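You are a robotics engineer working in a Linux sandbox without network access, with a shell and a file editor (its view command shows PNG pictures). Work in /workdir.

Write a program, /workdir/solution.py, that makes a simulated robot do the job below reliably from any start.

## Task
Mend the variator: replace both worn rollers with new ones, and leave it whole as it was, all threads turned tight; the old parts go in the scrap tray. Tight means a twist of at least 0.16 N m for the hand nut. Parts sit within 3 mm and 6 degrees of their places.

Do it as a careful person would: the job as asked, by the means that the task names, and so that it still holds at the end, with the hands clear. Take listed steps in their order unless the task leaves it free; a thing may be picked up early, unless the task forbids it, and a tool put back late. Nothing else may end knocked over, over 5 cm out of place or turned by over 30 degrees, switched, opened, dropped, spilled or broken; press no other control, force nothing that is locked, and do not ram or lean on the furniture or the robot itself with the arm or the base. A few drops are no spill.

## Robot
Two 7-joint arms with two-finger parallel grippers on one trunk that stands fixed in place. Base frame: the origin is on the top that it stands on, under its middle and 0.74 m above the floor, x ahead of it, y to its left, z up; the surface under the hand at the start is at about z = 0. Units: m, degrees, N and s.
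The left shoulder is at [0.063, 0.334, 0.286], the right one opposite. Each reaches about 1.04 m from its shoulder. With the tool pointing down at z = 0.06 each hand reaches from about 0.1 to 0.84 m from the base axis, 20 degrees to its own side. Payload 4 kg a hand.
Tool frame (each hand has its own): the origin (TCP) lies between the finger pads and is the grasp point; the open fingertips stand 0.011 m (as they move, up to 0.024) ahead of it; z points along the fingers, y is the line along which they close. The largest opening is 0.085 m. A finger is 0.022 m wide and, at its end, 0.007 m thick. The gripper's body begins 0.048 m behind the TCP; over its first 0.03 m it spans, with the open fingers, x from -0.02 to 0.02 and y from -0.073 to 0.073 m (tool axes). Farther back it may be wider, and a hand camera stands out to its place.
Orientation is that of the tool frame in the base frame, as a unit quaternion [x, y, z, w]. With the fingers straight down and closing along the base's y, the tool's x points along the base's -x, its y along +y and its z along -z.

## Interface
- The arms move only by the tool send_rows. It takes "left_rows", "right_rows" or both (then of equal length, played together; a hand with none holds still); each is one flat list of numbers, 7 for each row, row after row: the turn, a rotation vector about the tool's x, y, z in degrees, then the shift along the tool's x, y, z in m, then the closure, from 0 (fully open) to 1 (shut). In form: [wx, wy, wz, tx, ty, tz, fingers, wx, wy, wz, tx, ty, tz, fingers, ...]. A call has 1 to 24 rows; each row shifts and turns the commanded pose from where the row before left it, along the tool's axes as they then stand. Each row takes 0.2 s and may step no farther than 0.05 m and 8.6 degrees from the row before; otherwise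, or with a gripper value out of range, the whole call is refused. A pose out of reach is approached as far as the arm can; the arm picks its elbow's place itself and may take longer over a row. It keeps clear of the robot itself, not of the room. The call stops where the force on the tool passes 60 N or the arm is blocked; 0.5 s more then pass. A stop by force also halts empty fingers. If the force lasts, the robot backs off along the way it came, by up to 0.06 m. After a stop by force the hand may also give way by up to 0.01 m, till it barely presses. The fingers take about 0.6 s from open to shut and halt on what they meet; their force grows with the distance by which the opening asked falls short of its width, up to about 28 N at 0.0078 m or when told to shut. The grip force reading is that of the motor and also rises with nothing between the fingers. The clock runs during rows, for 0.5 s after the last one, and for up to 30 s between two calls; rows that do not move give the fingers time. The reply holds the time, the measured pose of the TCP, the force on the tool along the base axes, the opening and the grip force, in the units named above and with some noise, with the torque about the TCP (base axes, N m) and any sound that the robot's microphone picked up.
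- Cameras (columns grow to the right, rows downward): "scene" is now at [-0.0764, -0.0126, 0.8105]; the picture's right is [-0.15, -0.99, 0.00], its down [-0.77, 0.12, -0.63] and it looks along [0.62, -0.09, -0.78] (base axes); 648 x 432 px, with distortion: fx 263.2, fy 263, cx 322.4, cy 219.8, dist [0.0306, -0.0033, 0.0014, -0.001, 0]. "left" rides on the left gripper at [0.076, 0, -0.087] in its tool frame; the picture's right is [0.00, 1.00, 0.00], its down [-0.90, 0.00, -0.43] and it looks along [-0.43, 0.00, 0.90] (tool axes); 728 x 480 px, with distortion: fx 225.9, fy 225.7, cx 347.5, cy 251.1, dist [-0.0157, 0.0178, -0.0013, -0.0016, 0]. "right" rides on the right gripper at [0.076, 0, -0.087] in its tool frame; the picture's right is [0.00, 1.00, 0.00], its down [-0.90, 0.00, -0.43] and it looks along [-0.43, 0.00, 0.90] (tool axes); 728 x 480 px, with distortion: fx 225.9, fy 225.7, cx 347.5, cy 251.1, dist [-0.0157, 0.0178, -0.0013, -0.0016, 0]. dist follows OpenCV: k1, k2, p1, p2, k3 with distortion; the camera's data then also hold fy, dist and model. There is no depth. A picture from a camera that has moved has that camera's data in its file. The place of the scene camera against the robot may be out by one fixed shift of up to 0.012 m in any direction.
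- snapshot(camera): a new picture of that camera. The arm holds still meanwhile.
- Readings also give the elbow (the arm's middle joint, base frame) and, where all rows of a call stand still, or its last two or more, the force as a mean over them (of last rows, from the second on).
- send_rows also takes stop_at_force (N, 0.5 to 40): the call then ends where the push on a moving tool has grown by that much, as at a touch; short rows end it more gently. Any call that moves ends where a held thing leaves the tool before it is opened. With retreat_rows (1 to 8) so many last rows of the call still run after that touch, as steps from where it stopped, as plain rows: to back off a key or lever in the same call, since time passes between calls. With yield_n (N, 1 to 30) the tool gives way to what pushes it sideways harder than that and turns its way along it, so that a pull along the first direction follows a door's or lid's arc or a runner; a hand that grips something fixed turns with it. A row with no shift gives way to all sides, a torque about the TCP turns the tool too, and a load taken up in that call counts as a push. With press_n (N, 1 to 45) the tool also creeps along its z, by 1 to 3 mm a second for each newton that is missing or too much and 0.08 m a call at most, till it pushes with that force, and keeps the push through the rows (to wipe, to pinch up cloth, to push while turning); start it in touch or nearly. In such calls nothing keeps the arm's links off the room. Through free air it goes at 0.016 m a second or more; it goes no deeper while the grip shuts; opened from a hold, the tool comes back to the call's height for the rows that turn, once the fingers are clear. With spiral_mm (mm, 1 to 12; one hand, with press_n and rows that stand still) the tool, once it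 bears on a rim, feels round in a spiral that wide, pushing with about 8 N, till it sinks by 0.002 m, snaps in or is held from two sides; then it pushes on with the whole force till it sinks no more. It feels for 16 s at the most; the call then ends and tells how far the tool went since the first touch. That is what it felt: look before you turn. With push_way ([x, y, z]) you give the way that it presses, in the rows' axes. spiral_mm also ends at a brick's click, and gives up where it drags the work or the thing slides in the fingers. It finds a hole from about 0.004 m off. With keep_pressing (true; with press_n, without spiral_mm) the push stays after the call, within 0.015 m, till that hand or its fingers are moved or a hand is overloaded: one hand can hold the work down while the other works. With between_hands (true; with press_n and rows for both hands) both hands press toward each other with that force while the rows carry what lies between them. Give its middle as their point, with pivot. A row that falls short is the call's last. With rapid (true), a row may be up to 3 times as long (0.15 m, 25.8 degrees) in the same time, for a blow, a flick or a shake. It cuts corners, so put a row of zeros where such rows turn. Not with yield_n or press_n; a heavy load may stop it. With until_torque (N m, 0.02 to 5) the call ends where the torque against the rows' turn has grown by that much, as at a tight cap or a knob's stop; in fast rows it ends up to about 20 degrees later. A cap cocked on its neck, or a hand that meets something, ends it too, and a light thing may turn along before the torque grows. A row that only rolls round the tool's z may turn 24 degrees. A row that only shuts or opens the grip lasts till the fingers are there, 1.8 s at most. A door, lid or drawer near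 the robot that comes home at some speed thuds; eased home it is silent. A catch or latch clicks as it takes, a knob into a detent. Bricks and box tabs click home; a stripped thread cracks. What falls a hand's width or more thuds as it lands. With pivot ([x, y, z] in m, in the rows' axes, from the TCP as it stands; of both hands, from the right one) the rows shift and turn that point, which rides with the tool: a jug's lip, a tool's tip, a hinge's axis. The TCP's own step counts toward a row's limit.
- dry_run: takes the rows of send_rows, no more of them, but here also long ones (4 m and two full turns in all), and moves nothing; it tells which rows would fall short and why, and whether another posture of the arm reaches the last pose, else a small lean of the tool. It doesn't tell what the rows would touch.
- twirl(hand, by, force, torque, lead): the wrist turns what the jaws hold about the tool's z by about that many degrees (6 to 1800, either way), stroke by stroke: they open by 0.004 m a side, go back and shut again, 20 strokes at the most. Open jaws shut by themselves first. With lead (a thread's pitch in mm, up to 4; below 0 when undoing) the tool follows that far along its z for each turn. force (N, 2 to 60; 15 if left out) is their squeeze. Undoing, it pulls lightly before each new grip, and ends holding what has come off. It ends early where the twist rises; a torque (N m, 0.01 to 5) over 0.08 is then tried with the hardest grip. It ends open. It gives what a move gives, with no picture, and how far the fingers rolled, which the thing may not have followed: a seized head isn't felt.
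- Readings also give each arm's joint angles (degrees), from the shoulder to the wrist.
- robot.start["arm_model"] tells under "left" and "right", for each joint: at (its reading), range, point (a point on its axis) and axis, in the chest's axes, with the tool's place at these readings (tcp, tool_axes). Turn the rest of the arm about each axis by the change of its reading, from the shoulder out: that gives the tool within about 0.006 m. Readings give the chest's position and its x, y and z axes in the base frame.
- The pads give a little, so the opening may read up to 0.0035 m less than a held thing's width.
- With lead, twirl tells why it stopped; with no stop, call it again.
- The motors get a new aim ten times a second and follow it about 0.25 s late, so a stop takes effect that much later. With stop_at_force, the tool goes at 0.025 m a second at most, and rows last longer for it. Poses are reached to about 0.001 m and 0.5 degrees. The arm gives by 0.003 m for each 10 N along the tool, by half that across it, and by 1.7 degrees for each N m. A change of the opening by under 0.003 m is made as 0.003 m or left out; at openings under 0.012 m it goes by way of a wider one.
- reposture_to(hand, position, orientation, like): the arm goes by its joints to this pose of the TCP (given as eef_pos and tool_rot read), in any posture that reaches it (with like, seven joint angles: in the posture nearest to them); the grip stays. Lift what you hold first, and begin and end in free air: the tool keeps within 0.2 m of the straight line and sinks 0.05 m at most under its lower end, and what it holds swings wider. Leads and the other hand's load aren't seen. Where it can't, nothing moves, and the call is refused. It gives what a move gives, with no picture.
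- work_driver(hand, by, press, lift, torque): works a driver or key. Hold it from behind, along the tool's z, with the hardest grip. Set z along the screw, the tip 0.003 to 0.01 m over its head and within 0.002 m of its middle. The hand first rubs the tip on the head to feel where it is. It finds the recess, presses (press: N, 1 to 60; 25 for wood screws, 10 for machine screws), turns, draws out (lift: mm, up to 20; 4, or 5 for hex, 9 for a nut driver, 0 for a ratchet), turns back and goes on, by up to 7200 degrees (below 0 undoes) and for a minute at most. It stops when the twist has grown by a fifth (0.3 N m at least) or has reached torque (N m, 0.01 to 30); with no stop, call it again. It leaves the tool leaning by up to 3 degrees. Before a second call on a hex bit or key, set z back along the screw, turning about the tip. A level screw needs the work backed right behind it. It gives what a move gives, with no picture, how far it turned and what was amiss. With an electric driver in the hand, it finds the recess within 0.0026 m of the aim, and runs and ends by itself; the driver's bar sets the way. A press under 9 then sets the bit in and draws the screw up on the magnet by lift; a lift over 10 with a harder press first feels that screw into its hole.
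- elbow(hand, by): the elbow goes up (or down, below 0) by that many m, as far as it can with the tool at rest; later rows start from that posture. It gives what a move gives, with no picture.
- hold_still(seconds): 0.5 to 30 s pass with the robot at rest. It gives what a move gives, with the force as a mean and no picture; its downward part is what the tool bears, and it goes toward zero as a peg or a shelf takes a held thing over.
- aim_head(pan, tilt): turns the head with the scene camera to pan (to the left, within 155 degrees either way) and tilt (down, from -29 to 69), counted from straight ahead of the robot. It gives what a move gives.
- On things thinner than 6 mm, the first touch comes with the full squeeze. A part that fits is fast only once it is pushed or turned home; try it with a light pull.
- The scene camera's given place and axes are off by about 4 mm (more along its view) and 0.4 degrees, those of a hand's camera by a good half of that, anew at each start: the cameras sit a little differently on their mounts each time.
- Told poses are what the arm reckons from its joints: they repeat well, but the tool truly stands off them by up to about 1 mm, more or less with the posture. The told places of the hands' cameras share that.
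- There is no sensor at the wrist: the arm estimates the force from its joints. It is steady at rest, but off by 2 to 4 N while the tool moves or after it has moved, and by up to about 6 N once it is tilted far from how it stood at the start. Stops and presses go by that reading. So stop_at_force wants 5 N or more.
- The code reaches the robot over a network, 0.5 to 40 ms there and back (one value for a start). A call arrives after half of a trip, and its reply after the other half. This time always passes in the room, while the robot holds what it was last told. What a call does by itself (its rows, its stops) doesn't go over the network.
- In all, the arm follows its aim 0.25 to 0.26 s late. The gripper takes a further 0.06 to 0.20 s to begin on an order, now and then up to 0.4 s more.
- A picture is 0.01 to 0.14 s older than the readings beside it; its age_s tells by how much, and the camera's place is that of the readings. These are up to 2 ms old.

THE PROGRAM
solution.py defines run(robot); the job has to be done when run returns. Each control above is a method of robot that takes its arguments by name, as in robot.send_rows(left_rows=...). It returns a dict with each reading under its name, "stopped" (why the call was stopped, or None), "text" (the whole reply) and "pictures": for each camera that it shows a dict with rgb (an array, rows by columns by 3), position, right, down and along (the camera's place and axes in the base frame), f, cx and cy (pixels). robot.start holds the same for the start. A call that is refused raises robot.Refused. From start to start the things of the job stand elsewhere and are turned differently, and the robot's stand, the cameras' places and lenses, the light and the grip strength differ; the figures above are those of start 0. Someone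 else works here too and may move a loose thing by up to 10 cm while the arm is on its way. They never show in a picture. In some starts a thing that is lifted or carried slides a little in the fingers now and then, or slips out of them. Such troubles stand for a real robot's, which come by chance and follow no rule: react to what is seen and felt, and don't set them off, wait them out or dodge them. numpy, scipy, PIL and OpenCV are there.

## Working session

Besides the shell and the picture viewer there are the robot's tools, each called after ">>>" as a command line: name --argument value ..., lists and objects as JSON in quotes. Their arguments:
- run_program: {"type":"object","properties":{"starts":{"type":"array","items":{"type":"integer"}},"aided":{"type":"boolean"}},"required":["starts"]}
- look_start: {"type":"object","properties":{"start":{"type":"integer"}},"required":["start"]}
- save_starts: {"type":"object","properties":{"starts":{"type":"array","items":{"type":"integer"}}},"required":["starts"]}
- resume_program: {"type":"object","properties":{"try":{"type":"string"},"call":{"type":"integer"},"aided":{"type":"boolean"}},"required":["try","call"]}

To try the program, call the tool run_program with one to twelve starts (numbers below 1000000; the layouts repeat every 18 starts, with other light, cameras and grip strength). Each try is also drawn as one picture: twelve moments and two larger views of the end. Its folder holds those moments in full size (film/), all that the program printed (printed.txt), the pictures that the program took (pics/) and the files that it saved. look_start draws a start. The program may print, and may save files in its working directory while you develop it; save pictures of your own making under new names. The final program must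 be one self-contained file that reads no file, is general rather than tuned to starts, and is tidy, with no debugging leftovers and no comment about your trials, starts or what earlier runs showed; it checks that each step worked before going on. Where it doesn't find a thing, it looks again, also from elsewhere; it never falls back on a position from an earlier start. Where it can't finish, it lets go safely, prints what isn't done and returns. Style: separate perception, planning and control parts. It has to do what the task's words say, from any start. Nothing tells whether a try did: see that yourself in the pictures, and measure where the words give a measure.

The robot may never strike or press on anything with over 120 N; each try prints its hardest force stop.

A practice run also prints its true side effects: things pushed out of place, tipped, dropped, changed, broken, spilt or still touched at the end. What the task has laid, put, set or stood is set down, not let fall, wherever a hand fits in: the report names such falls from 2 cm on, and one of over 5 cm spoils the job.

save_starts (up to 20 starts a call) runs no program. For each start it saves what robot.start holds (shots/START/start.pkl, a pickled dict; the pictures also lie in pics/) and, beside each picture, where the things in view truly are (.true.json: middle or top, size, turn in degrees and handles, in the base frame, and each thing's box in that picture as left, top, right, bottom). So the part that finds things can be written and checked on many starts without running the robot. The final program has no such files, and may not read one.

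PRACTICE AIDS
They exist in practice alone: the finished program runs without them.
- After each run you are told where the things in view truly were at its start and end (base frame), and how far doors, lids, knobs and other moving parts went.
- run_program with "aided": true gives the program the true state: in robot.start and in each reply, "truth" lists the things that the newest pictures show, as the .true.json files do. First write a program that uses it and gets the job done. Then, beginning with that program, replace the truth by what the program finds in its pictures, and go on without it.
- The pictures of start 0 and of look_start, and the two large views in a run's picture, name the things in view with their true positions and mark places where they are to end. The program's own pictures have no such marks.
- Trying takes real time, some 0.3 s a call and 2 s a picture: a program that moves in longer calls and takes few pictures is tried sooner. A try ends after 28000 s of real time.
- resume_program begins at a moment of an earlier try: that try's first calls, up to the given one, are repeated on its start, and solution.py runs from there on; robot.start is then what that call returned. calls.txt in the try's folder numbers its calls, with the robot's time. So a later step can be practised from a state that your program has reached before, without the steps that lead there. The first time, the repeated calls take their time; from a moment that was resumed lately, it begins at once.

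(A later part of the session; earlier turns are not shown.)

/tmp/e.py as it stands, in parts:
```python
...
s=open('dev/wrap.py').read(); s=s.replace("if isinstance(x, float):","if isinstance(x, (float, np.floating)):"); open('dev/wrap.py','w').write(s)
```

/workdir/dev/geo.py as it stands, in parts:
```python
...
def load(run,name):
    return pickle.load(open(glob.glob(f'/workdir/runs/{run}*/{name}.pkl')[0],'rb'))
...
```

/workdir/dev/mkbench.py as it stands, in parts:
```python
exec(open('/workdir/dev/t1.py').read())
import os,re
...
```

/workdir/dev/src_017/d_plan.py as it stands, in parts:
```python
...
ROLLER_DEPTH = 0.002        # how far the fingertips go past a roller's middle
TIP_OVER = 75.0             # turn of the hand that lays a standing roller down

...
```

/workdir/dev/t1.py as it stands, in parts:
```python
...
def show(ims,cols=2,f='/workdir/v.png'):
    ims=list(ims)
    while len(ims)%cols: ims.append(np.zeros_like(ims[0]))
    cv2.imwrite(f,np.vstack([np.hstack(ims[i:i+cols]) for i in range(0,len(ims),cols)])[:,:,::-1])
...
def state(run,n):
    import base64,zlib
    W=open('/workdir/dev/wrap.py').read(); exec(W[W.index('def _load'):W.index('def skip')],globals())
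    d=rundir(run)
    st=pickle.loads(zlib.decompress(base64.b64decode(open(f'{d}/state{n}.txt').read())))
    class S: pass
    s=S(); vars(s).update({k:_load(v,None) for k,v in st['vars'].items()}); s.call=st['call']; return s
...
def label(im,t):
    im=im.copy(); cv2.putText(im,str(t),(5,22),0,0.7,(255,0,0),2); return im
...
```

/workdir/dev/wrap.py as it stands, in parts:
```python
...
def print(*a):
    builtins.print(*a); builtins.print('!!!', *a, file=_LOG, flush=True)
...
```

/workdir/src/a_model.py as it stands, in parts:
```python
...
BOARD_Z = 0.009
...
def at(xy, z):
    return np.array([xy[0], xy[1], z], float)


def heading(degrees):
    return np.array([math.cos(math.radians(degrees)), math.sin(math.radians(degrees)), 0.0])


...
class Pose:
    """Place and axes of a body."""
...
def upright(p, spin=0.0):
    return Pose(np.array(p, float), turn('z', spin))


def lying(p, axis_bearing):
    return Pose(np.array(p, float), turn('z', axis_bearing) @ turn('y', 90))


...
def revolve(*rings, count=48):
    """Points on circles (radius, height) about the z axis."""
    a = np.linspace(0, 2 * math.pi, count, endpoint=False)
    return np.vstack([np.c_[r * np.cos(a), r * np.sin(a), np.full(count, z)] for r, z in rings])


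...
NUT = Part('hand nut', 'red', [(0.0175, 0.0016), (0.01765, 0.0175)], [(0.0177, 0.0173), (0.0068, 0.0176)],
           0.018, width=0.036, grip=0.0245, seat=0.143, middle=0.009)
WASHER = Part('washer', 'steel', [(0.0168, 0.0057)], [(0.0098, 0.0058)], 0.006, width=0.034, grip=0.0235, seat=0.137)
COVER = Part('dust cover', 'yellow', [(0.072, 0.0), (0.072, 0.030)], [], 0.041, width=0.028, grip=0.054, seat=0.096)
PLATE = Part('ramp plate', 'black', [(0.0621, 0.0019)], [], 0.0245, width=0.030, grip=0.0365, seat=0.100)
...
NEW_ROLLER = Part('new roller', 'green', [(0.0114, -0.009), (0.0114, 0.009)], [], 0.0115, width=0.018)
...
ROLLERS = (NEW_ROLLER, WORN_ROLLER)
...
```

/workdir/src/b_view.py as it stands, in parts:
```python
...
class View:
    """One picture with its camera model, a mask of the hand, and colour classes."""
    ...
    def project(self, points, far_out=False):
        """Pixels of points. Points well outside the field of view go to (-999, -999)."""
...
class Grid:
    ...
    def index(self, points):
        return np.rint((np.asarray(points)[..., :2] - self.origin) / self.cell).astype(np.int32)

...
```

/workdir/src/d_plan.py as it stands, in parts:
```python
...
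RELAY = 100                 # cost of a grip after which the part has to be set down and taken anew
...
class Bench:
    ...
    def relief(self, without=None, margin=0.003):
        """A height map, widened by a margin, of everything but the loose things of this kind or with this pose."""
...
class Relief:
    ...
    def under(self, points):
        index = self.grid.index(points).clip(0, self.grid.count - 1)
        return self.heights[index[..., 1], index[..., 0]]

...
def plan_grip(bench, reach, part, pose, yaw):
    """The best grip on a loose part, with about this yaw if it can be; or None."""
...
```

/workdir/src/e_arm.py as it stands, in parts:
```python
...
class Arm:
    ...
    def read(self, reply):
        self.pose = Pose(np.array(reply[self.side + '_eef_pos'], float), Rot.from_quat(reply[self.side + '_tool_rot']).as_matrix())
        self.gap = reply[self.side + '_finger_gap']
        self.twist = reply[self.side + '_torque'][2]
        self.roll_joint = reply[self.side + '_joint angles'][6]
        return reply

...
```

View /workdir/v.png

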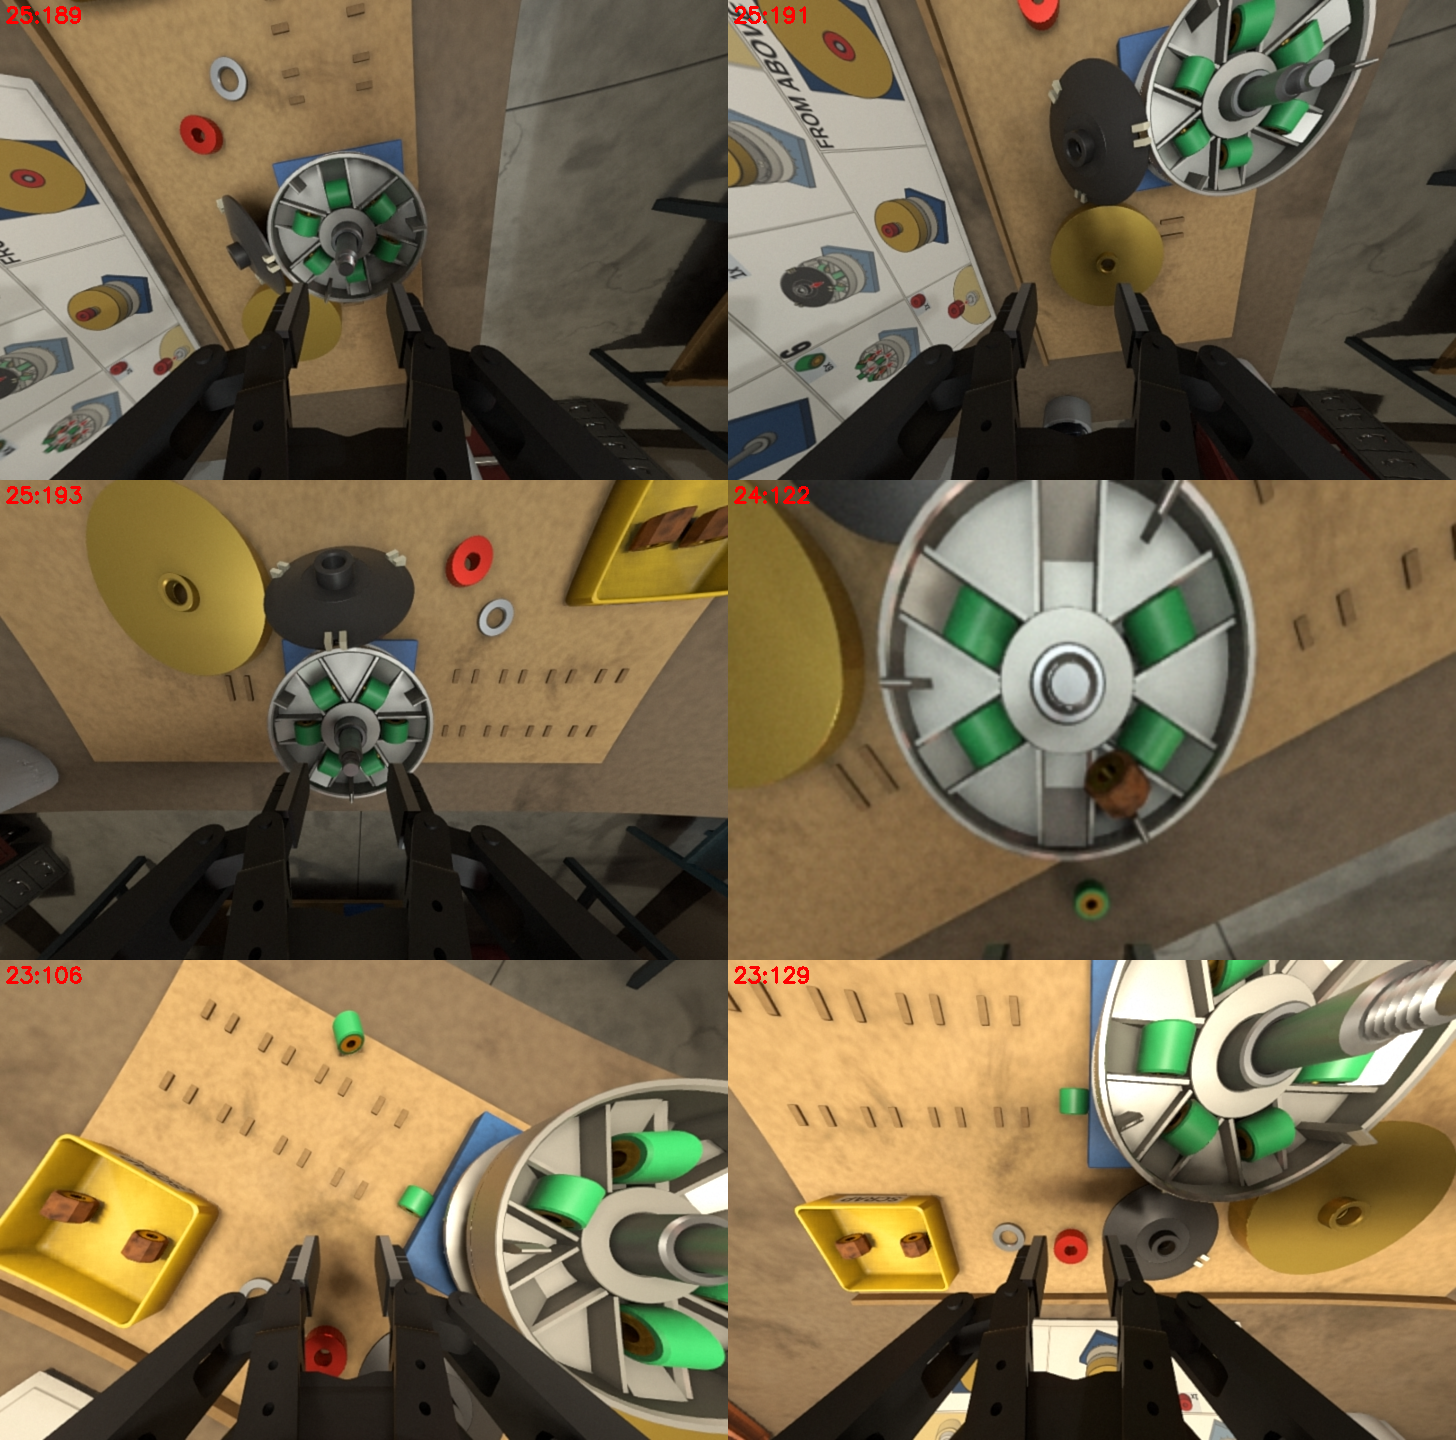

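```bash
cd /workdir; for d in runs/01[4-8]_*; do grep -n -B3 "left the tool" $d/log.txt | grep -v INJECTED | grep -E "left the tool| send 1 " | sed "s|^|$d |" | cut -c1-220; grep "slipped out" $d/log.txt | head -1 | sed "s|^|      $d |"; done 2>/dev/null | grep -v "^runs/018_start2[456]" | head -40; cat dev/wrap.py
```

```text
runs/016_start5 273-155 271.2 send 1  [626.1, -83.6, 53.7] y-90.0 g48.4 F[2.4, 0.0, 1.0] Tz-0.13 j-29,50  
runs/016_start5 275-157 274.3 send 1  [626.8, -83.5, 32.5] y-90.0 g34.0 F[1.4, -0.1, 0.2] Tz-0.13 j-30,49  
runs/016_start5 276:158 276.1 send 15  [626.3, -83.7, 188.9] y-90.0 g0.0 F[0.9, -0.6, 0.2] Tz-0.14 j-32,53  stopped in row 7 (right hand): the held thing left the tool; the comma
      runs/016_start5 !!! Trying again: the washer slipped out of the fingers.
runs/017_start10 282-175 289.5 send 1  [623.5, -113.9, 55.6] y-89.9 g50.8 F[-0.5, -1.0, 0.0] Tz0.16 j-18,58  
runs/017_start10 284-177 292.6 send 1  [622.8, -113.7, 33.2] y-89.9 g36.0 F[0.5, 0.8, 0.6] Tz0.02 j-18,58  
runs/017_start10 285:178 293.8 send 19  [623.1, -113.9, 147.2] y-89.9 g0.0 F[-0.7, 0.3, -0.6] Tz-0.09 j-20,60  stopped in row 5 (right hand): the held thing left the tool; the comma
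      runs/017_start10 !!! Trying again: the hand nut slipped out of the fingers.
runs/017_start12 257-149 269.7 send 1  [372.7, -123.6, 85.2] y-90.0 g41.6 F[-1.3, -1.1, 3.4] Tz-0.15 j-16,42  
runs/017_start12 259-151 272.1 send 1  [372.3, -123.7, 63.1] y-89.8 g28.0 F[0.8, -0.8, 1.5] Tz0.14 j-15,42  
runs/017_start12 260:152 273.3 send 14  [372.9, -123.3, 162.8] y-89.8 g0.0 F[1.6, 1.9, 0.6] Tz-0.01 j-21,47  stopped in row 4 (right hand): the held thing left the tool; the comma
runs/017_start12 318-187 314.8 send 1  [631.3, -73.2, 55.5] y-90.0 g50.8 F[1.2, -1.1, 1.0] Tz0.08 j-14,58  
runs/017_start12 320-189 317.9 send 1  [629.8, -72.7, 32.8] y-89.9 g36.0 F[0.4, -0.9, 2.0] Tz0.11 j-14,58  
runs/017_start12 321:190 319.4 send 18  [629.9, -72.3, 163.9] y-90.0 g0.0 F[2.4, 0.0, 1.8] Tz-0.09 j-15,59  stopped in row 6 (right hand): the held thing left the tool; the comma
      runs/017_start12 !!! Trying again: the dust cover slipped out of the fingers.
      runs/018_start24 !!! Trying again: the washer slipped out of the fingers.
      runs/018_start25 !!! Trying again: the washer slipped out of the fingers.
      runs/018_start26 !!! Trying again: the washer slipped out of the fingers.


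# ---------------- dev wrapper ----------------
import pickle, base64, time, traceback, builtins, zlib
np.set_printoptions(suppress=True, linewidth=250, precision=4)
_LOG = open('log.txt', 'w')
def _fmt(x):
    if isinstance(x, Pose): return f'<{np.round(x.p*1000,1).tolist()} ax{np.round(np.degrees(x.axis[:2]),1).tolist()} sp{x.spin:.1f}>'
    if isinstance(x, Tool): return f'T<{np.round(x.p*1000,1).tolist()} y{x.yaw:.1f} l{x.lean:.1f}>'
    if isinstance(x, Grip): return f'G({_fmt(x.tool)} cost={x.cost:.0f})'
    if isinstance(x, np.ndarray): return str(np.round(x * 1000, 1).tolist())
    if isinstance(x, (list, tuple)): return '[' + ' '.join(_fmt(y) for y in x) + ']'
    if isinstance(x, (float, np.floating)): return f'{x:.4g}'
    return str(x)
def log(*a): builtins.print('   ', *[_fmt(x) for x in a], file=_LOG, flush=True)
def print(*a):
    builtins.print(*a); builtins.print('!!!', *a, file=_LOG, flush=True)
_REPAIR = []
def _chaos(s, name, kw):
    '''practice only: let a carried part go on purpose, to see how the program recovers'''
    if not CHAOS or name != 'send_rows' or not _REPAIR or 'right_rows' not in kw or len(kw) > 1: return None
    arm = _REPAIR[0].arm
    rows = np.reshape(kw['right_rows'], (-1, 7)).copy()
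    if arm.part is None or len(rows) < 4 or rows[-1, 6] < 0.99 or np.linalg.norm(rows[:, 3:6], axis=1).sum() < 0.08: return None
    if not hasattr(s, 'rng'):
        s.rng = np.random.default_rng(int(s.start['pictures']['scene']['rgb'].sum()) if 'scene' in s.start.get('pictures', {}) else 1); s.hits = {}
    low = arm.pose.p[2] < 0.08
    if s.hits.get(arm.part.name, 0) >= 3 or s.rng.random() > (CHAOS[0] if low else CHAOS[1]): return None
    s.hits[arm.part.name] = s.hits.get(arm.part.name, 0) + 1
    k = int(s.rng.integers(3, 7)) if low and s.rng.random() > CHAOS[2] else int(s.rng.integers(1, len(rows)))
    k = min(k, len(rows) - 1)
    rows = np.vstack([rows[:k + 1], np.tile([0, 0, 0, 0, 0, 0, 1.0], (4, 1))])[:24]
    rows[k:k + 2, 6] = closure(arm.gap + 0.008)
    kw['right_rows'] = rows.ravel().tolist()
    return f'INJECTED drop of {arm.part.name} at row {k}'
class _Spy:
    def __init__(s, robot):
        s._r = robot; s.n = CALL0; s.start = robot.start; s.Refused = robot.Refused; s.truth = {}; s.cpu = time.process_time()
        s.out = open('replies.pkl', 'wb'); pickle.dump(('start', {}, s._plain(robot.start)), s.out)
    def _plain(s, rep):
        rep = dict(rep)
        rep['pictures'] = {k: {**v, 'rgb': None, 'png': cv2.imencode('.png', v['rgb'])[1]} for k, v in (rep.get('pictures') or {}).items()}
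        return rep
    def __getattr__(s, name):
        if name == 'rng': raise AttributeError
        f = getattr(s._r, name)
        def call(**kw):
            cpu = time.process_time() - s.cpu
            hit = _chaos(s, name, kw)
            rep = f(**kw); s.n += 1
            if hit: rep = {**rep, 'stopped': hit}
            pickle.dump((name, kw, s._plain(rep)), s.out); s.out.flush()
            rows = kw.get('right_rows') or kw.get('left_rows') or []
            opts = ' '.join(f'{k[:5]}={v}' for k, v in kw.items() if k in ('stop_at_force', 'until_torque'))
            extra = [l for l in rep['text'].split('\n') if any(w in l for w in ('sound', 'heard', 'out of reach'))]
            if name != 'snapshot': R = Rot.from_quat(rep['right_tool_rot']).as_matrix(); j = rep['right_joint angles']
            if name == 'snapshot': builtins.print(f'{s.n} snap', f'cpu{cpu:.1f}' if cpu > 0.4 else '', file=_LOG)
            else: builtins.print(f"{s.n} {rep['clock']:.1f} {name[:4]} {len(rows)//7 or ''} {opts} {np.round(np.array(rep['right_eef_pos'])*1000,1).tolist()} y{bearing(R[:,1])-90:.1f} g{rep['right_finger_gap']*1000:.1f} F{rep['right_ft_force']} Tz{rep['right_torque'][2]} j{j[2]:.0f},{j[6]:.0f}",
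                           f'cpu{cpu:.1f}' if cpu > 0.4 else '', (rep['stopped'] or '')[:70], *[e[:150] for e in extra], file=_LOG, flush=True)
            t = rep.get('truth')
            if name == 'snapshot' and t:
                for x in (t.get('things', t) if isinstance(t, dict) else t):
                    line = f"{x['name']} {np.round(np.array(x.get('centre', x.get('top', [0,0,0])))*1000).astype(int).tolist()} yaw {x.get('yaw')} tilt {x.get('tilt')}"
                    if line not in s.truth and s.truth.get('on'): builtins.print('      T', line, file=_LOG)
                    s.truth[line] = 1
                s.truth['on'] = 1
            s.cpu = time.process_time()
            return rep
        return call
def _dump(o):
    if isinstance(o, Part): return ('@part', o.name)
    if isinstance(o, (Pose, Tool, Board, Reach, Arm, Bench)):
        d = {k: _dump(v) for k, v in vars(o).items() if k not in ('robot', 'bare', 'grid', 'far')}
        return ('@' + type(o).__name__, d)
    if isinstance(o, (list, tuple)): return ('@seq', type(o) is tuple, [_dump(x) for x in o])
    return o
def _load(o, robot):
    if isinstance(o, tuple):
        if o[0] == '@part': return next(p for p in globals().values() if isinstance(p, Part) and p.name == o[1])
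        if o[0] == '@seq': r = [_load(x, robot) for x in o[2]]; return tuple(r) if o[1] else r
        d = {k: _load(v, robot) for k, v in o[1].items()}; cls = globals()[o[0][1:]]
        x = Bench(d['board'], d['centre']) if cls is Bench else cls.__new__(cls)
        vars(x).update(d)
        if cls is Arm: x.robot = robot
        return x
    return o
def skip(repair, number):
    _REPAIR[:] = [repair]
    if number < STEP0: return True
    if number > STEP1: raise SystemExit
    if number == STEP0 and STATE:
        vars(repair).update({k: _load(v, repair.robot) for k, v in pickle.loads(zlib.decompress(base64.b64decode(STATE)))['vars'].items()})
    state = {'vars': {k: _dump(v) for k, v in vars(repair).items() if k != 'robot'}, 'call': repair.robot.n, 'start': {k: repair.robot.start[k] for k in ('arm_model', 'chest position')}}
    open(f'state{number}.txt', 'wb').write(base64.b64encode(zlib.compress(pickle.dumps(state))))
    builtins.print(f'=== step {number} {repair.steps()[number][0]} (after call {repair.robot.n})', file=_LOG, flush=True)
    return False
_run = run
def run(robot):
    spy = _Spy(robot)
    if STATE: spy.start = {**pickle.loads(zlib.decompress(base64.b64decode(STATE)))['start'], **robot.start}
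    try: _run(spy)
    except SystemExit: pass
    except Exception:
        traceback.print_exc(file=_LOG); _LOG.flush(); raise
```

```bash
cd /workdir; grep -n -B4 "fingers missed the worn" runs/018_start24/log.txt | cut -c1-200; grep -n -B12 -A3 "INJECTED drop of new" runs/018_start24/log.txt | cut -c1-200 | tail -40; sed -n 225,236p runs/018_start24/log.txt | cut -c1-300
```

```text
265-    pick worn roller <[526.6, -293.6, 118.5] ax[2.5, 0.8] sp1.0> -> <[526.5, -290.6, 117.1] ax[1.9, 6.9] sp-0.3> G(T<[528.7, -302.6, 136.8] y-256.6 l-27.0> cost=100)
266-147 268.8 send 1  [528.3, -299.4, 156.8] y-256.5 g36.0 F[-1.1, -2.7, -0.5] Tz0.19 j7,-48  
267-148 270.3 send 5 stop_=6.0 [528.1, -299.0, 135.8] y-256.5 g36.0 F[-2.2, -2.7, -1.4] Tz0.09 j6,-47  
268-149 271.5 send 1  [528.0, -299.5, 136.1] y-256.5 g0.0 F[-2.3, -3.0, -0.4] Tz0.1 j6,-47  
269:!!! Trying again: the fingers missed the worn roller.
--
310-    pick worn roller <[528.3, -294.0, 118.6] ax[2.3, 0.3] sp0.7> -> <[528.0, -291.7, 116.9] ax[2.3, 5.1] sp0.1> G(T<[530.5, -303.0, 136.8] y-256.6 l-27.0> cost=100)
311-166 291.1 send 1  [530.3, -301.1, 157.6] y-256.6 g36.0 F[-0.6, -1.9, -0.9] Tz0.11 j8,-48  
312-167 293.4 send 5 stop_=6.0 [529.8, -300.8, 135.7] y-256.5 g36.0 F[-0.5, -0.3, -1.5] Tz0.25 j8,-46  
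313-168 294.5 send 1  [529.8, -300.7, 135.5] y-256.5 g0.0 F[-1.1, -0.2, -0.9] Tz0.16 j8,-46  
314:!!! Trying again: the fingers missed the worn roller.
--
389-204 345.7 send 5  [518.0, -272.8, 174.2] y-257.7 g36.0 F[-1.1, 0.2, 1.2] Tz-0.1 j34,-67  
390-205 347.0 send 1  [518.3, -272.8, 151.5] y-257.7 g32.0 F[-0.1, -0.7, 1.3] Tz0.46 j33,-66  
391-206 348.5 send 5 stop_=6.0 [518.6, -272.3, 129.3] y-257.7 g32.0 F[-0.8, -1.7, -0.7] Tz0.24 j32,-65  
392-207 349.6 send 1  [518.9, -272.1, 129.6] y-257.7 g22.1 F[0.1, -1.3, 0.7] Tz0.29 j32,-65  
393:!!! Trying again: the fingers missed the worn roller.
--
447-232 380.9 send 5  [517.4, -272.7, 174.6] y-255.6 g35.7 F[-0.2, -1.2, 0.6] Tz0.12 j40,-61  
448-233 382.1 send 1  [517.5, -273.3, 152.0] y-255.6 g31.6 F[-0.3, -2.1, 0.5] Tz0.04 j39,-60  
449-234 383.6 send 5 stop_=6.0 [517.9, -273.1, 130.2] y-255.6 g31.6 F[-0.5, -0.7, 0.6] Tz0.18 j38,-59  
450-235 384.6 send 1  [518.3, -272.9, 130.7] y-255.6 g21.8 F[1.1, -0.1, 2.1] Tz-0.03 j38,-59  
451:!!! Trying again: the fingers missed the worn roller.
--
500-    pick worn roller <[519.8, -271.7, 102.6] ax[57.1, -0.1] sp-8.5> -> <[516.5, -272.6, 105.0] ax[57.0, 5.8] sp15.7> G(T<[519.8, -271.7, 129.3] y-270.1 l0.0> cost=41)
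501-256 407.2 send 1  [515.7, -273.2, 153.1] y-264.1 g32.0 F[0.5, -1.3, 1.3] Tz0.3 j45,-65  
502-257 408.7 send 5 stop_=6.0 [516.5, -272.9, 132.1] y-264.1 g32.0 F[-1.1, -1.2, 1.0] Tz0.26 j44,-64  
503-258 409.8 send 1  [518.3, -272.6, 137.5] y-264.1 g0.0 F[0.7, 1.3, 10.5] Tz-0.01 j44,-64  
504:!!! Trying again: the fingers missed the worn roller.
609-    variator <[520.2, -227.4, 65.6] ax[0.0, 0.0] sp0.0> [519.8, -227.5]
610-    blobs new roller []
611-    blobs worn roller [[<[518.7, -269.7, 102.7] ax[7.0, -2.6] sp-0.6> 0.7586]]
612-    channels [520.2, -227.4] -2 28 [n n n n None n] [<[518.7, -269.7, 102.7] ax[7.0, -2.6] sp-0.6>]
613-307 484.8 send 19  [478.2, -357.7, 71.5] y-220.5 g36.7 F[0.1, -0.6, -2.0] Tz0.12 j42,2  
614-308 snap 
615-    blobs new roller [[<[470.4, -351.6, 9.0] ax[-0.1, -0.0] sp2.4> 0.88]]
616-    pick new roller <[471.1, -351.9, 9.0] ax[0.0, 0.3] sp-0.8> -> <[470.4, -351.6, 9.0] ax[-0.1, -0.0] sp2.4> G(T<[478.1, -358.0, 27.2] y-220.5 l-27.0> cost=105)
617-309 485.6 send 1  [476.6, -356.7, 48.8] y-220.4 g36.7 F[-1.8, -0.3, 0.7] Tz0.24 j40,4  
618-310 487.1 send 5 stop_=6.0 [478.0, -357.7, 26.9] y-220.5 g36.7 F[-2.0, -0.5, -1.5] Tz0.36 j39,4  
619-311 488.2 send 1  [478.0, -357.7, 27.1] y-220.4 g22.8 F[-1.9, -0.6, -1.2] Tz0.38 j39,4  
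620-    lay new roller T<[669.1, -250.5, 35.8] y-100.5 l50.0>
621:312 493.0 send 19  [555.4, -314.1, 140.5] y-171.9 g0.0 F[-1.0, -1.0, 0.9] Tz0.1 j38,31  INJECTED drop of new roller at row 14 heard: thud
622-!!! Trying again: the new roller slipped out of the fingers.
623-313 494.2 send 1  [555.4, -314.1, 140.4] y-171.9 g32.0 F[-1.0, -0.9, 1.0] Tz0.11 j38,31  
624-314 495.1 send 2  [555.6, -314.2, 160.2] y-171.7 g32.0 F[-0.4, -0.5, -0.3] Tz-0.06 j38,30  
--
632-317 498.2 send 4  [480.2, -325.4, 212.6] y-171.7 g32.0 F[1.0, -1.3, 0.9] Tz-0.04 j43,26  
633-318 snap 
634-    blobs new roller [[<[565.4, -307.9, 18.0] ax[-0.0, 0.1] sp-0.3> 0.5714]]
635-    search new roller [<[565.4, -307.9, 18.0] ax[-0.0, 0.1] sp-0.3>]
636-319 502.2 send 17  [569.3, -320.6, 88.5] y-251.9 g36.7 F[0.5, -1.0, -0.1] Tz0.24 j45,-26  
637-320 snap 
638-    blobs new roller [[<[565.7, -310.9, 18.1] ax[-0.2, -0.0] sp0.8> 0.8163]]
639-    pick new roller <[565.4, -307.9, 18.0] ax[-0.0, 0.1] sp-0.3> -> <[565.7, -310.9, 18.1] ax[-0.2, -0.0] sp0.8> G(T<[569.4, -320.1, 43.3] y-251.9 l-27.0> cost=144)
640-321 503.1 send 1  [569.6, -323.1, 64.9] y-251.8 g36.7 F[-0.9, -3.3, -1.7] Tz-0.01 j44,-24  
641-322 504.6 send 5 stop_=6.0 [569.7, -323.0, 43.8] y-251.8 g36.7 F[-1.3, -1.8, 0.2] Tz0.07 j43,-23  
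642-323 505.7 send 1  [569.9, -323.2, 44.3] y-251.8 g22.8 F[-0.7, -2.2, 1.0] Tz0.02 j43,-23  
643-    lay new roller T<[685.2, -107.4, 40.8] y-101.9 l50.0>
644:324 509.1 send 11  [581.1, -302.2, 154.5] y-237.5 g0.0 F[-1.0, -0.9, 0.6] Tz0.13 j48,-26  INJECTED drop of new roller at row 6 heard: thud
645-!!! Trying again: the new roller slipped out of the fingers.
646-325 510.2 send 1  [581.2, -302.2, 154.4] y-237.5 g32.0 F[-1.2, -1.1, 0.5] Tz0.11 j48,-26  
647-326 511.2 send 2  [581.0, -302.3, 175.7] y-237.6 g32.0 F[0.2, -1.2, -0.1] Tz0.06 j48,-27  
    search worn roller []
127 243.4 send 7  [349.2, -150.9, 273.2] y-89.7 g32.0 F[-0.1, -1.4, 0.1] Tz0.07 j-31,53  
128 snap 
    blobs worn roller [[<[579.6, -344.0, 10.9] ax[-22.7, 52.6] sp157.4> 0.5882]]
    search worn roller [<[579.6, -344.0, 10.9] ax[-22.7, 52.6] sp157.4>]
129 248.6 send 23  [580.0, -344.3, 72.8] y-246.7 g36.0 F[-1.1, -2.0, 0.5] Tz0.2 j10,-57  
130 snap 
    blobs worn roller []
    pick worn roller <[579.6, -344.0, 10.9] ax[-22.7, 52.6] sp157.4> -> None G(T<[579.6, -344.0, 29.4] y-246.6 l0.0> cost=108)
131 251.0 send 9  [471.1, -190.8, 212.4] y-246.8 g36.0 F[0.5, -1.3, 0.3] Tz-0.05 j8,-82  
132 snap 
    blobs worn roller [[<[518.6, -270.8, 104.3] ax[4.0, -8.4] sp1.0> 0.7576] [<[455.4, -196.7, 123.0] ax[-35.1, -45.3] sp-127.8> 0]]
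```

```bash
cd /workdir; cat > dev/gcov.py <<'E'
"""coverage of plan_grip for parts that were moved about"""
exec(open('/workdir/dev/t1.py').read())
import time,copy
rng=np.random.default_rng(0)
def free(bench,part,p):
    rel=bench.relief(part,0.0)
    r=0.0125 if part in ROLLERS else part.radius
    h=rel.under(p+revolve((r,0),(r/2,0),count=24))
    return h.max()<=BOARD_Z+1e-4 and h.min()==h.max(), float(h.max())
N=int(sys.argv[1]) if len(sys.argv)>1 else 60
ims=[]
for run in ('018_start26','018_start23'):
  for step,part,kind in ((6,NEW_ROLLER,'lying'),(6,NEW_ROLLER,'standing'),(9,WASHER,'flat'),(10,NUT,'flat'),(8,COVER,'flat'),(7,PLATE,'flat')):
    try: s=state(run,step)
    except Exception:
        if step==6: raise
        continue
    b=s.bench; reach=s.reach if hasattr(s,'reach') else s.arm.reach
    base=[(q,p) for q,p in b.loose if q is not part]
    own=[p for q,p in b.loose if q is part]
    im=np.dstack([np.clip(b.relief(part).heights*1500,0,255)]*3).astype(np.uint8); im=cv2.resize(im,None,fx=2,fy=2,interpolation=0)
    bad=n=0; t0=time.time(); costs=[]
    while n<N:
        b.loose=list(base)
        if n%2:   # pushed against something
            a=rng.uniform(0,360); p=own[rng.integers(len(own))].p*[1,1,0] if part not in ROLLERS else at(b.centre+rng.uniform(-0.22,0.22,2),0)
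            if not free(b,part,p)[0]: continue
            for k in range(50):
                if not free(b,part,p+0.002*heading(a))[0]: break
                p=p+0.002*heading(a)
            else: continue
        else:
            p=at(b.centre+rng.uniform(-0.2,0.2,2),0) if part in ROLLERS else own[0].p*[1,1,0]+rng.uniform(0,0.1)*heading(rng.uniform(0,360))
        ok,lev=free(b,part,p)
        if not ok or p[1]<-0.37: continue
        pose={'lying':lambda:lying(at(p,lev+0.0114),rng.uniform(0,360)),'standing':lambda:upright(at(p,lev+0.009)),'flat':lambda:upright(at(p,lev))}[kind]()
        b.loose=base+[(part,pose)]
        g=plan_grip(b,reach,part,pose,-90); n+=1; bad+=g is None
        if g: costs.append(g.cost)
        u=(b.grid.index(p)*2).tolist()
        cv2.circle(im,tuple(u),3,(255,0,0) if g is None else (0,255,0) if g.cost<RELAY else (255,255,0),-1)
    print(run,part.name,kind,'no grip',bad,'of',n,'relay',sum(c>=RELAY for c in costs),f'{(time.time()-t0)/n:.2f}s')
    c=(b.grid.index(at(b.centre,0))*2); ims.append(label(im[c[1]-200:c[1]+280,c[0]-260:c[0]+300][::-1],f'{part.name} {kind}'))
show(ims,3)
E
python dev/gcov.py 100
```

```text
018_start26 new roller lying no grip 25 of 100 relay 14 0.13s
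018_start26 new roller standing no grip 13 of 100 relay 87 0.15s
018_start26 washer flat no grip 14 of 100 relay 48 0.08s
018_start26 hand nut flat no grip 0 of 100 relay 17 0.11s
018_start26 dust cover flat no grip 0 of 100 relay 0 0.05s
018_start26 ramp plate flat no grip 0 of 100 relay 0 0.03s
018_start23 new roller lying no grip 25 of 100 relay 10 0.14s
018_start23 new roller standing no grip 11 of 100 relay 89 0.11s
```

View /workdir/v.png

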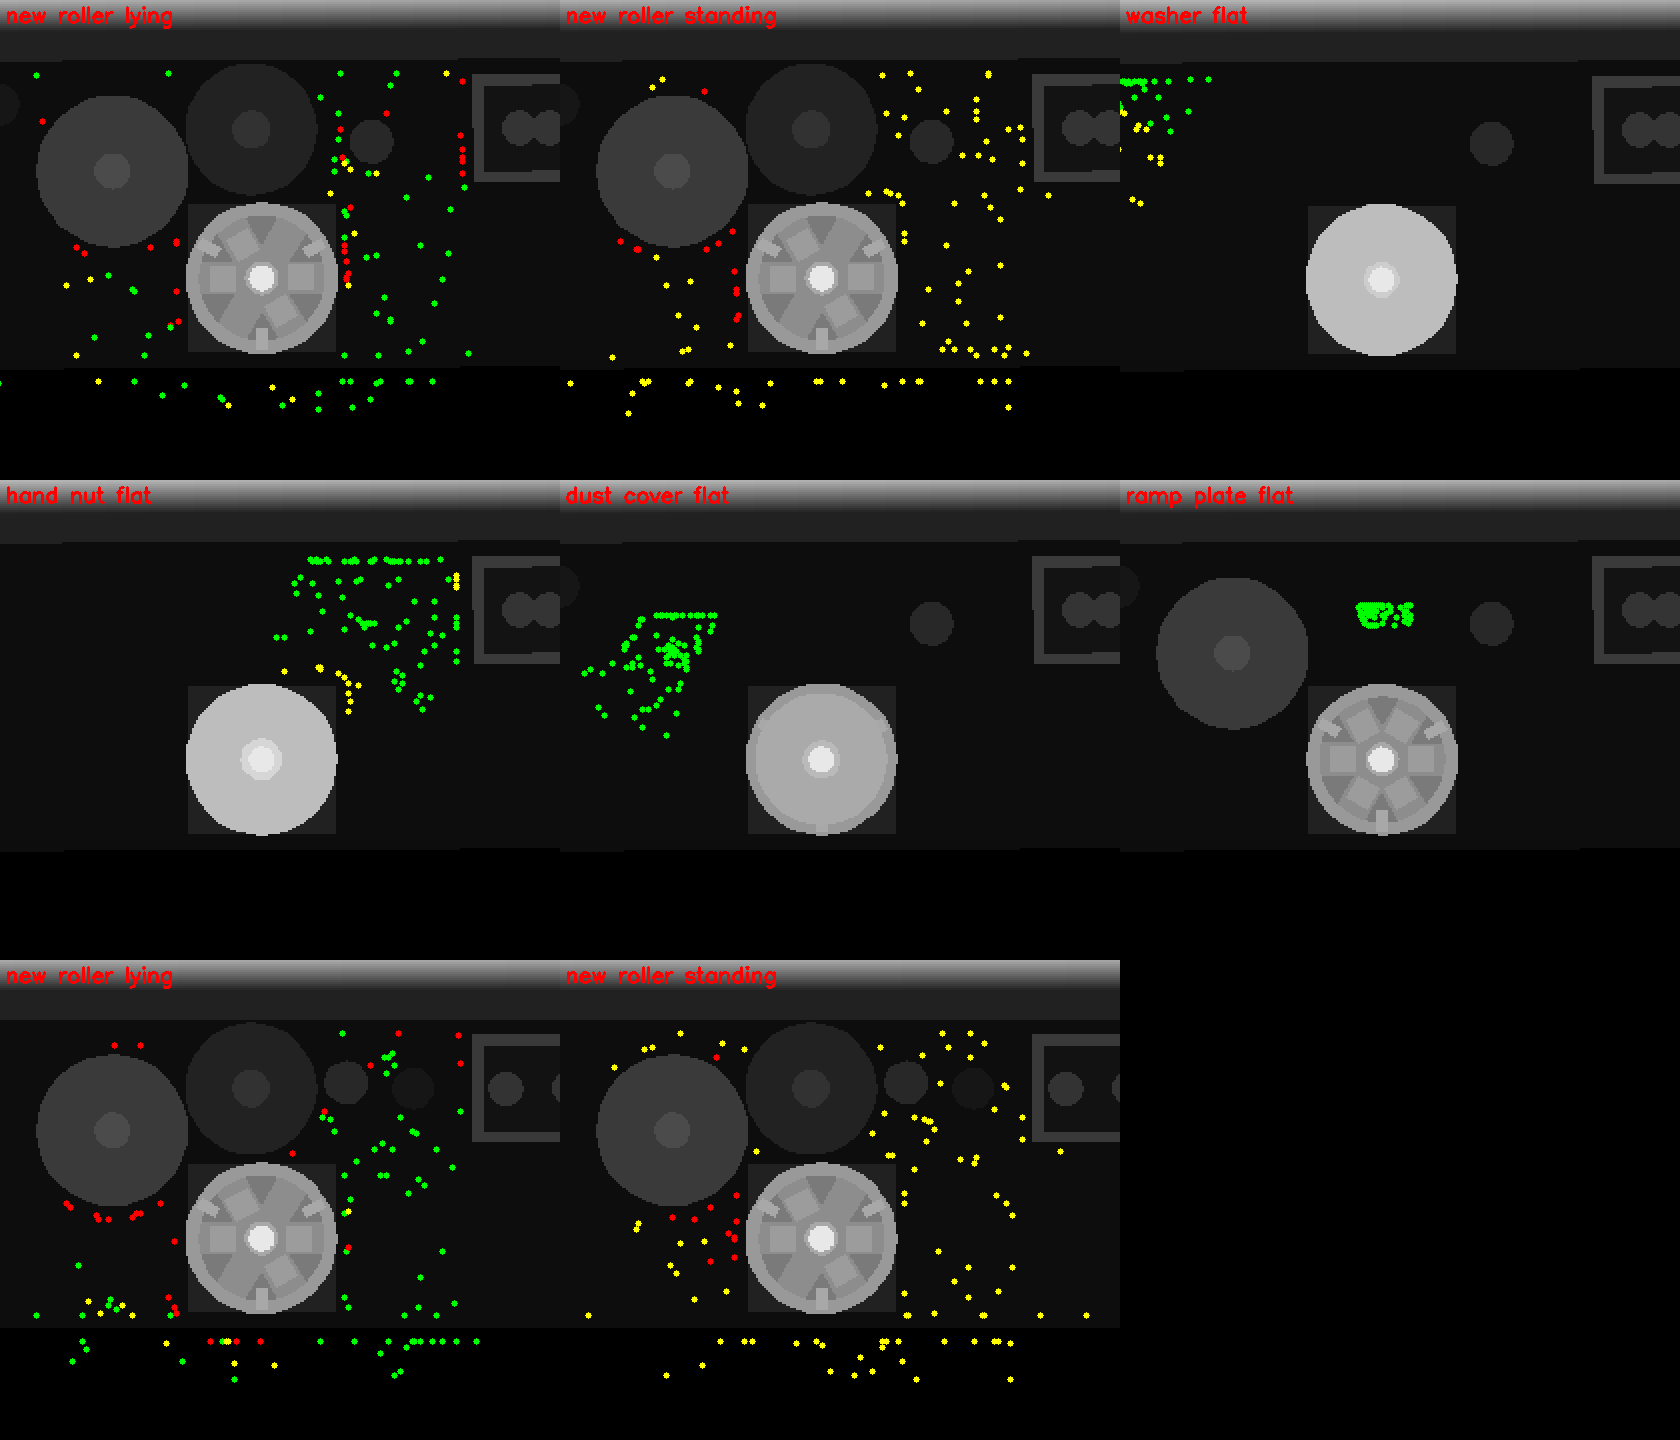

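```bash
cd /workdir; ls runs/018_start26/film | head -20; cat > /tmp/a.py <<'E'
exec(open('/workdir/dev/t1.py').read())
ims=[]
for k,cam,side in ((0,'scene','right'),(0,'scene','left'),(3,'scene','right'),(5,'scene','left')):
    s=pickle.load(open(f'/workdir/shots/{k}/start.pkl','rb'))
    v=View(s['pictures'][cam]); T=Pose(np.array(s[side+'_eef_pos']),Rot.from_quat(s[side+'_tool_rot']).as_matrix())
    im=cv2.resize(v.rgb,None,fx=4,fy=4,interpolation=cv2.INTER_CUBIC); im=np.clip(im.astype(float)**0.7*5.3,0,255).astype(np.uint8)
    for z in (-0.085,-0.14,-0.2,-0.26):
        for u in v.project(T(revolve((0.04,z),count=60))): cv2.circle(im,tuple(np.rint((u+0.5)*4-0.5).astype(int).tolist()),1,(255,0,0),-1)
    u=(v.project(T(np.array([0,0,-0.12])))*4).astype(int); size=(360,330); u=np.clip(u,size,(im.shape[1]-size[0],im.shape[0]-size[1]))
    ims.append(im[u[1]-size[1]:u[1]+size[1],u[0]-size[0]:u[0]+size[0]])
show(ims,2)
E
python /tmp/a.py
```

```text
00_0s.png
01_35s.png
02_59s.png
03_78s.png
04_106s.png
05_134s.png
06_170s.png
07_212s.png
08_265s.png
09_310s.png
10_388s.png
11_467s.png
```

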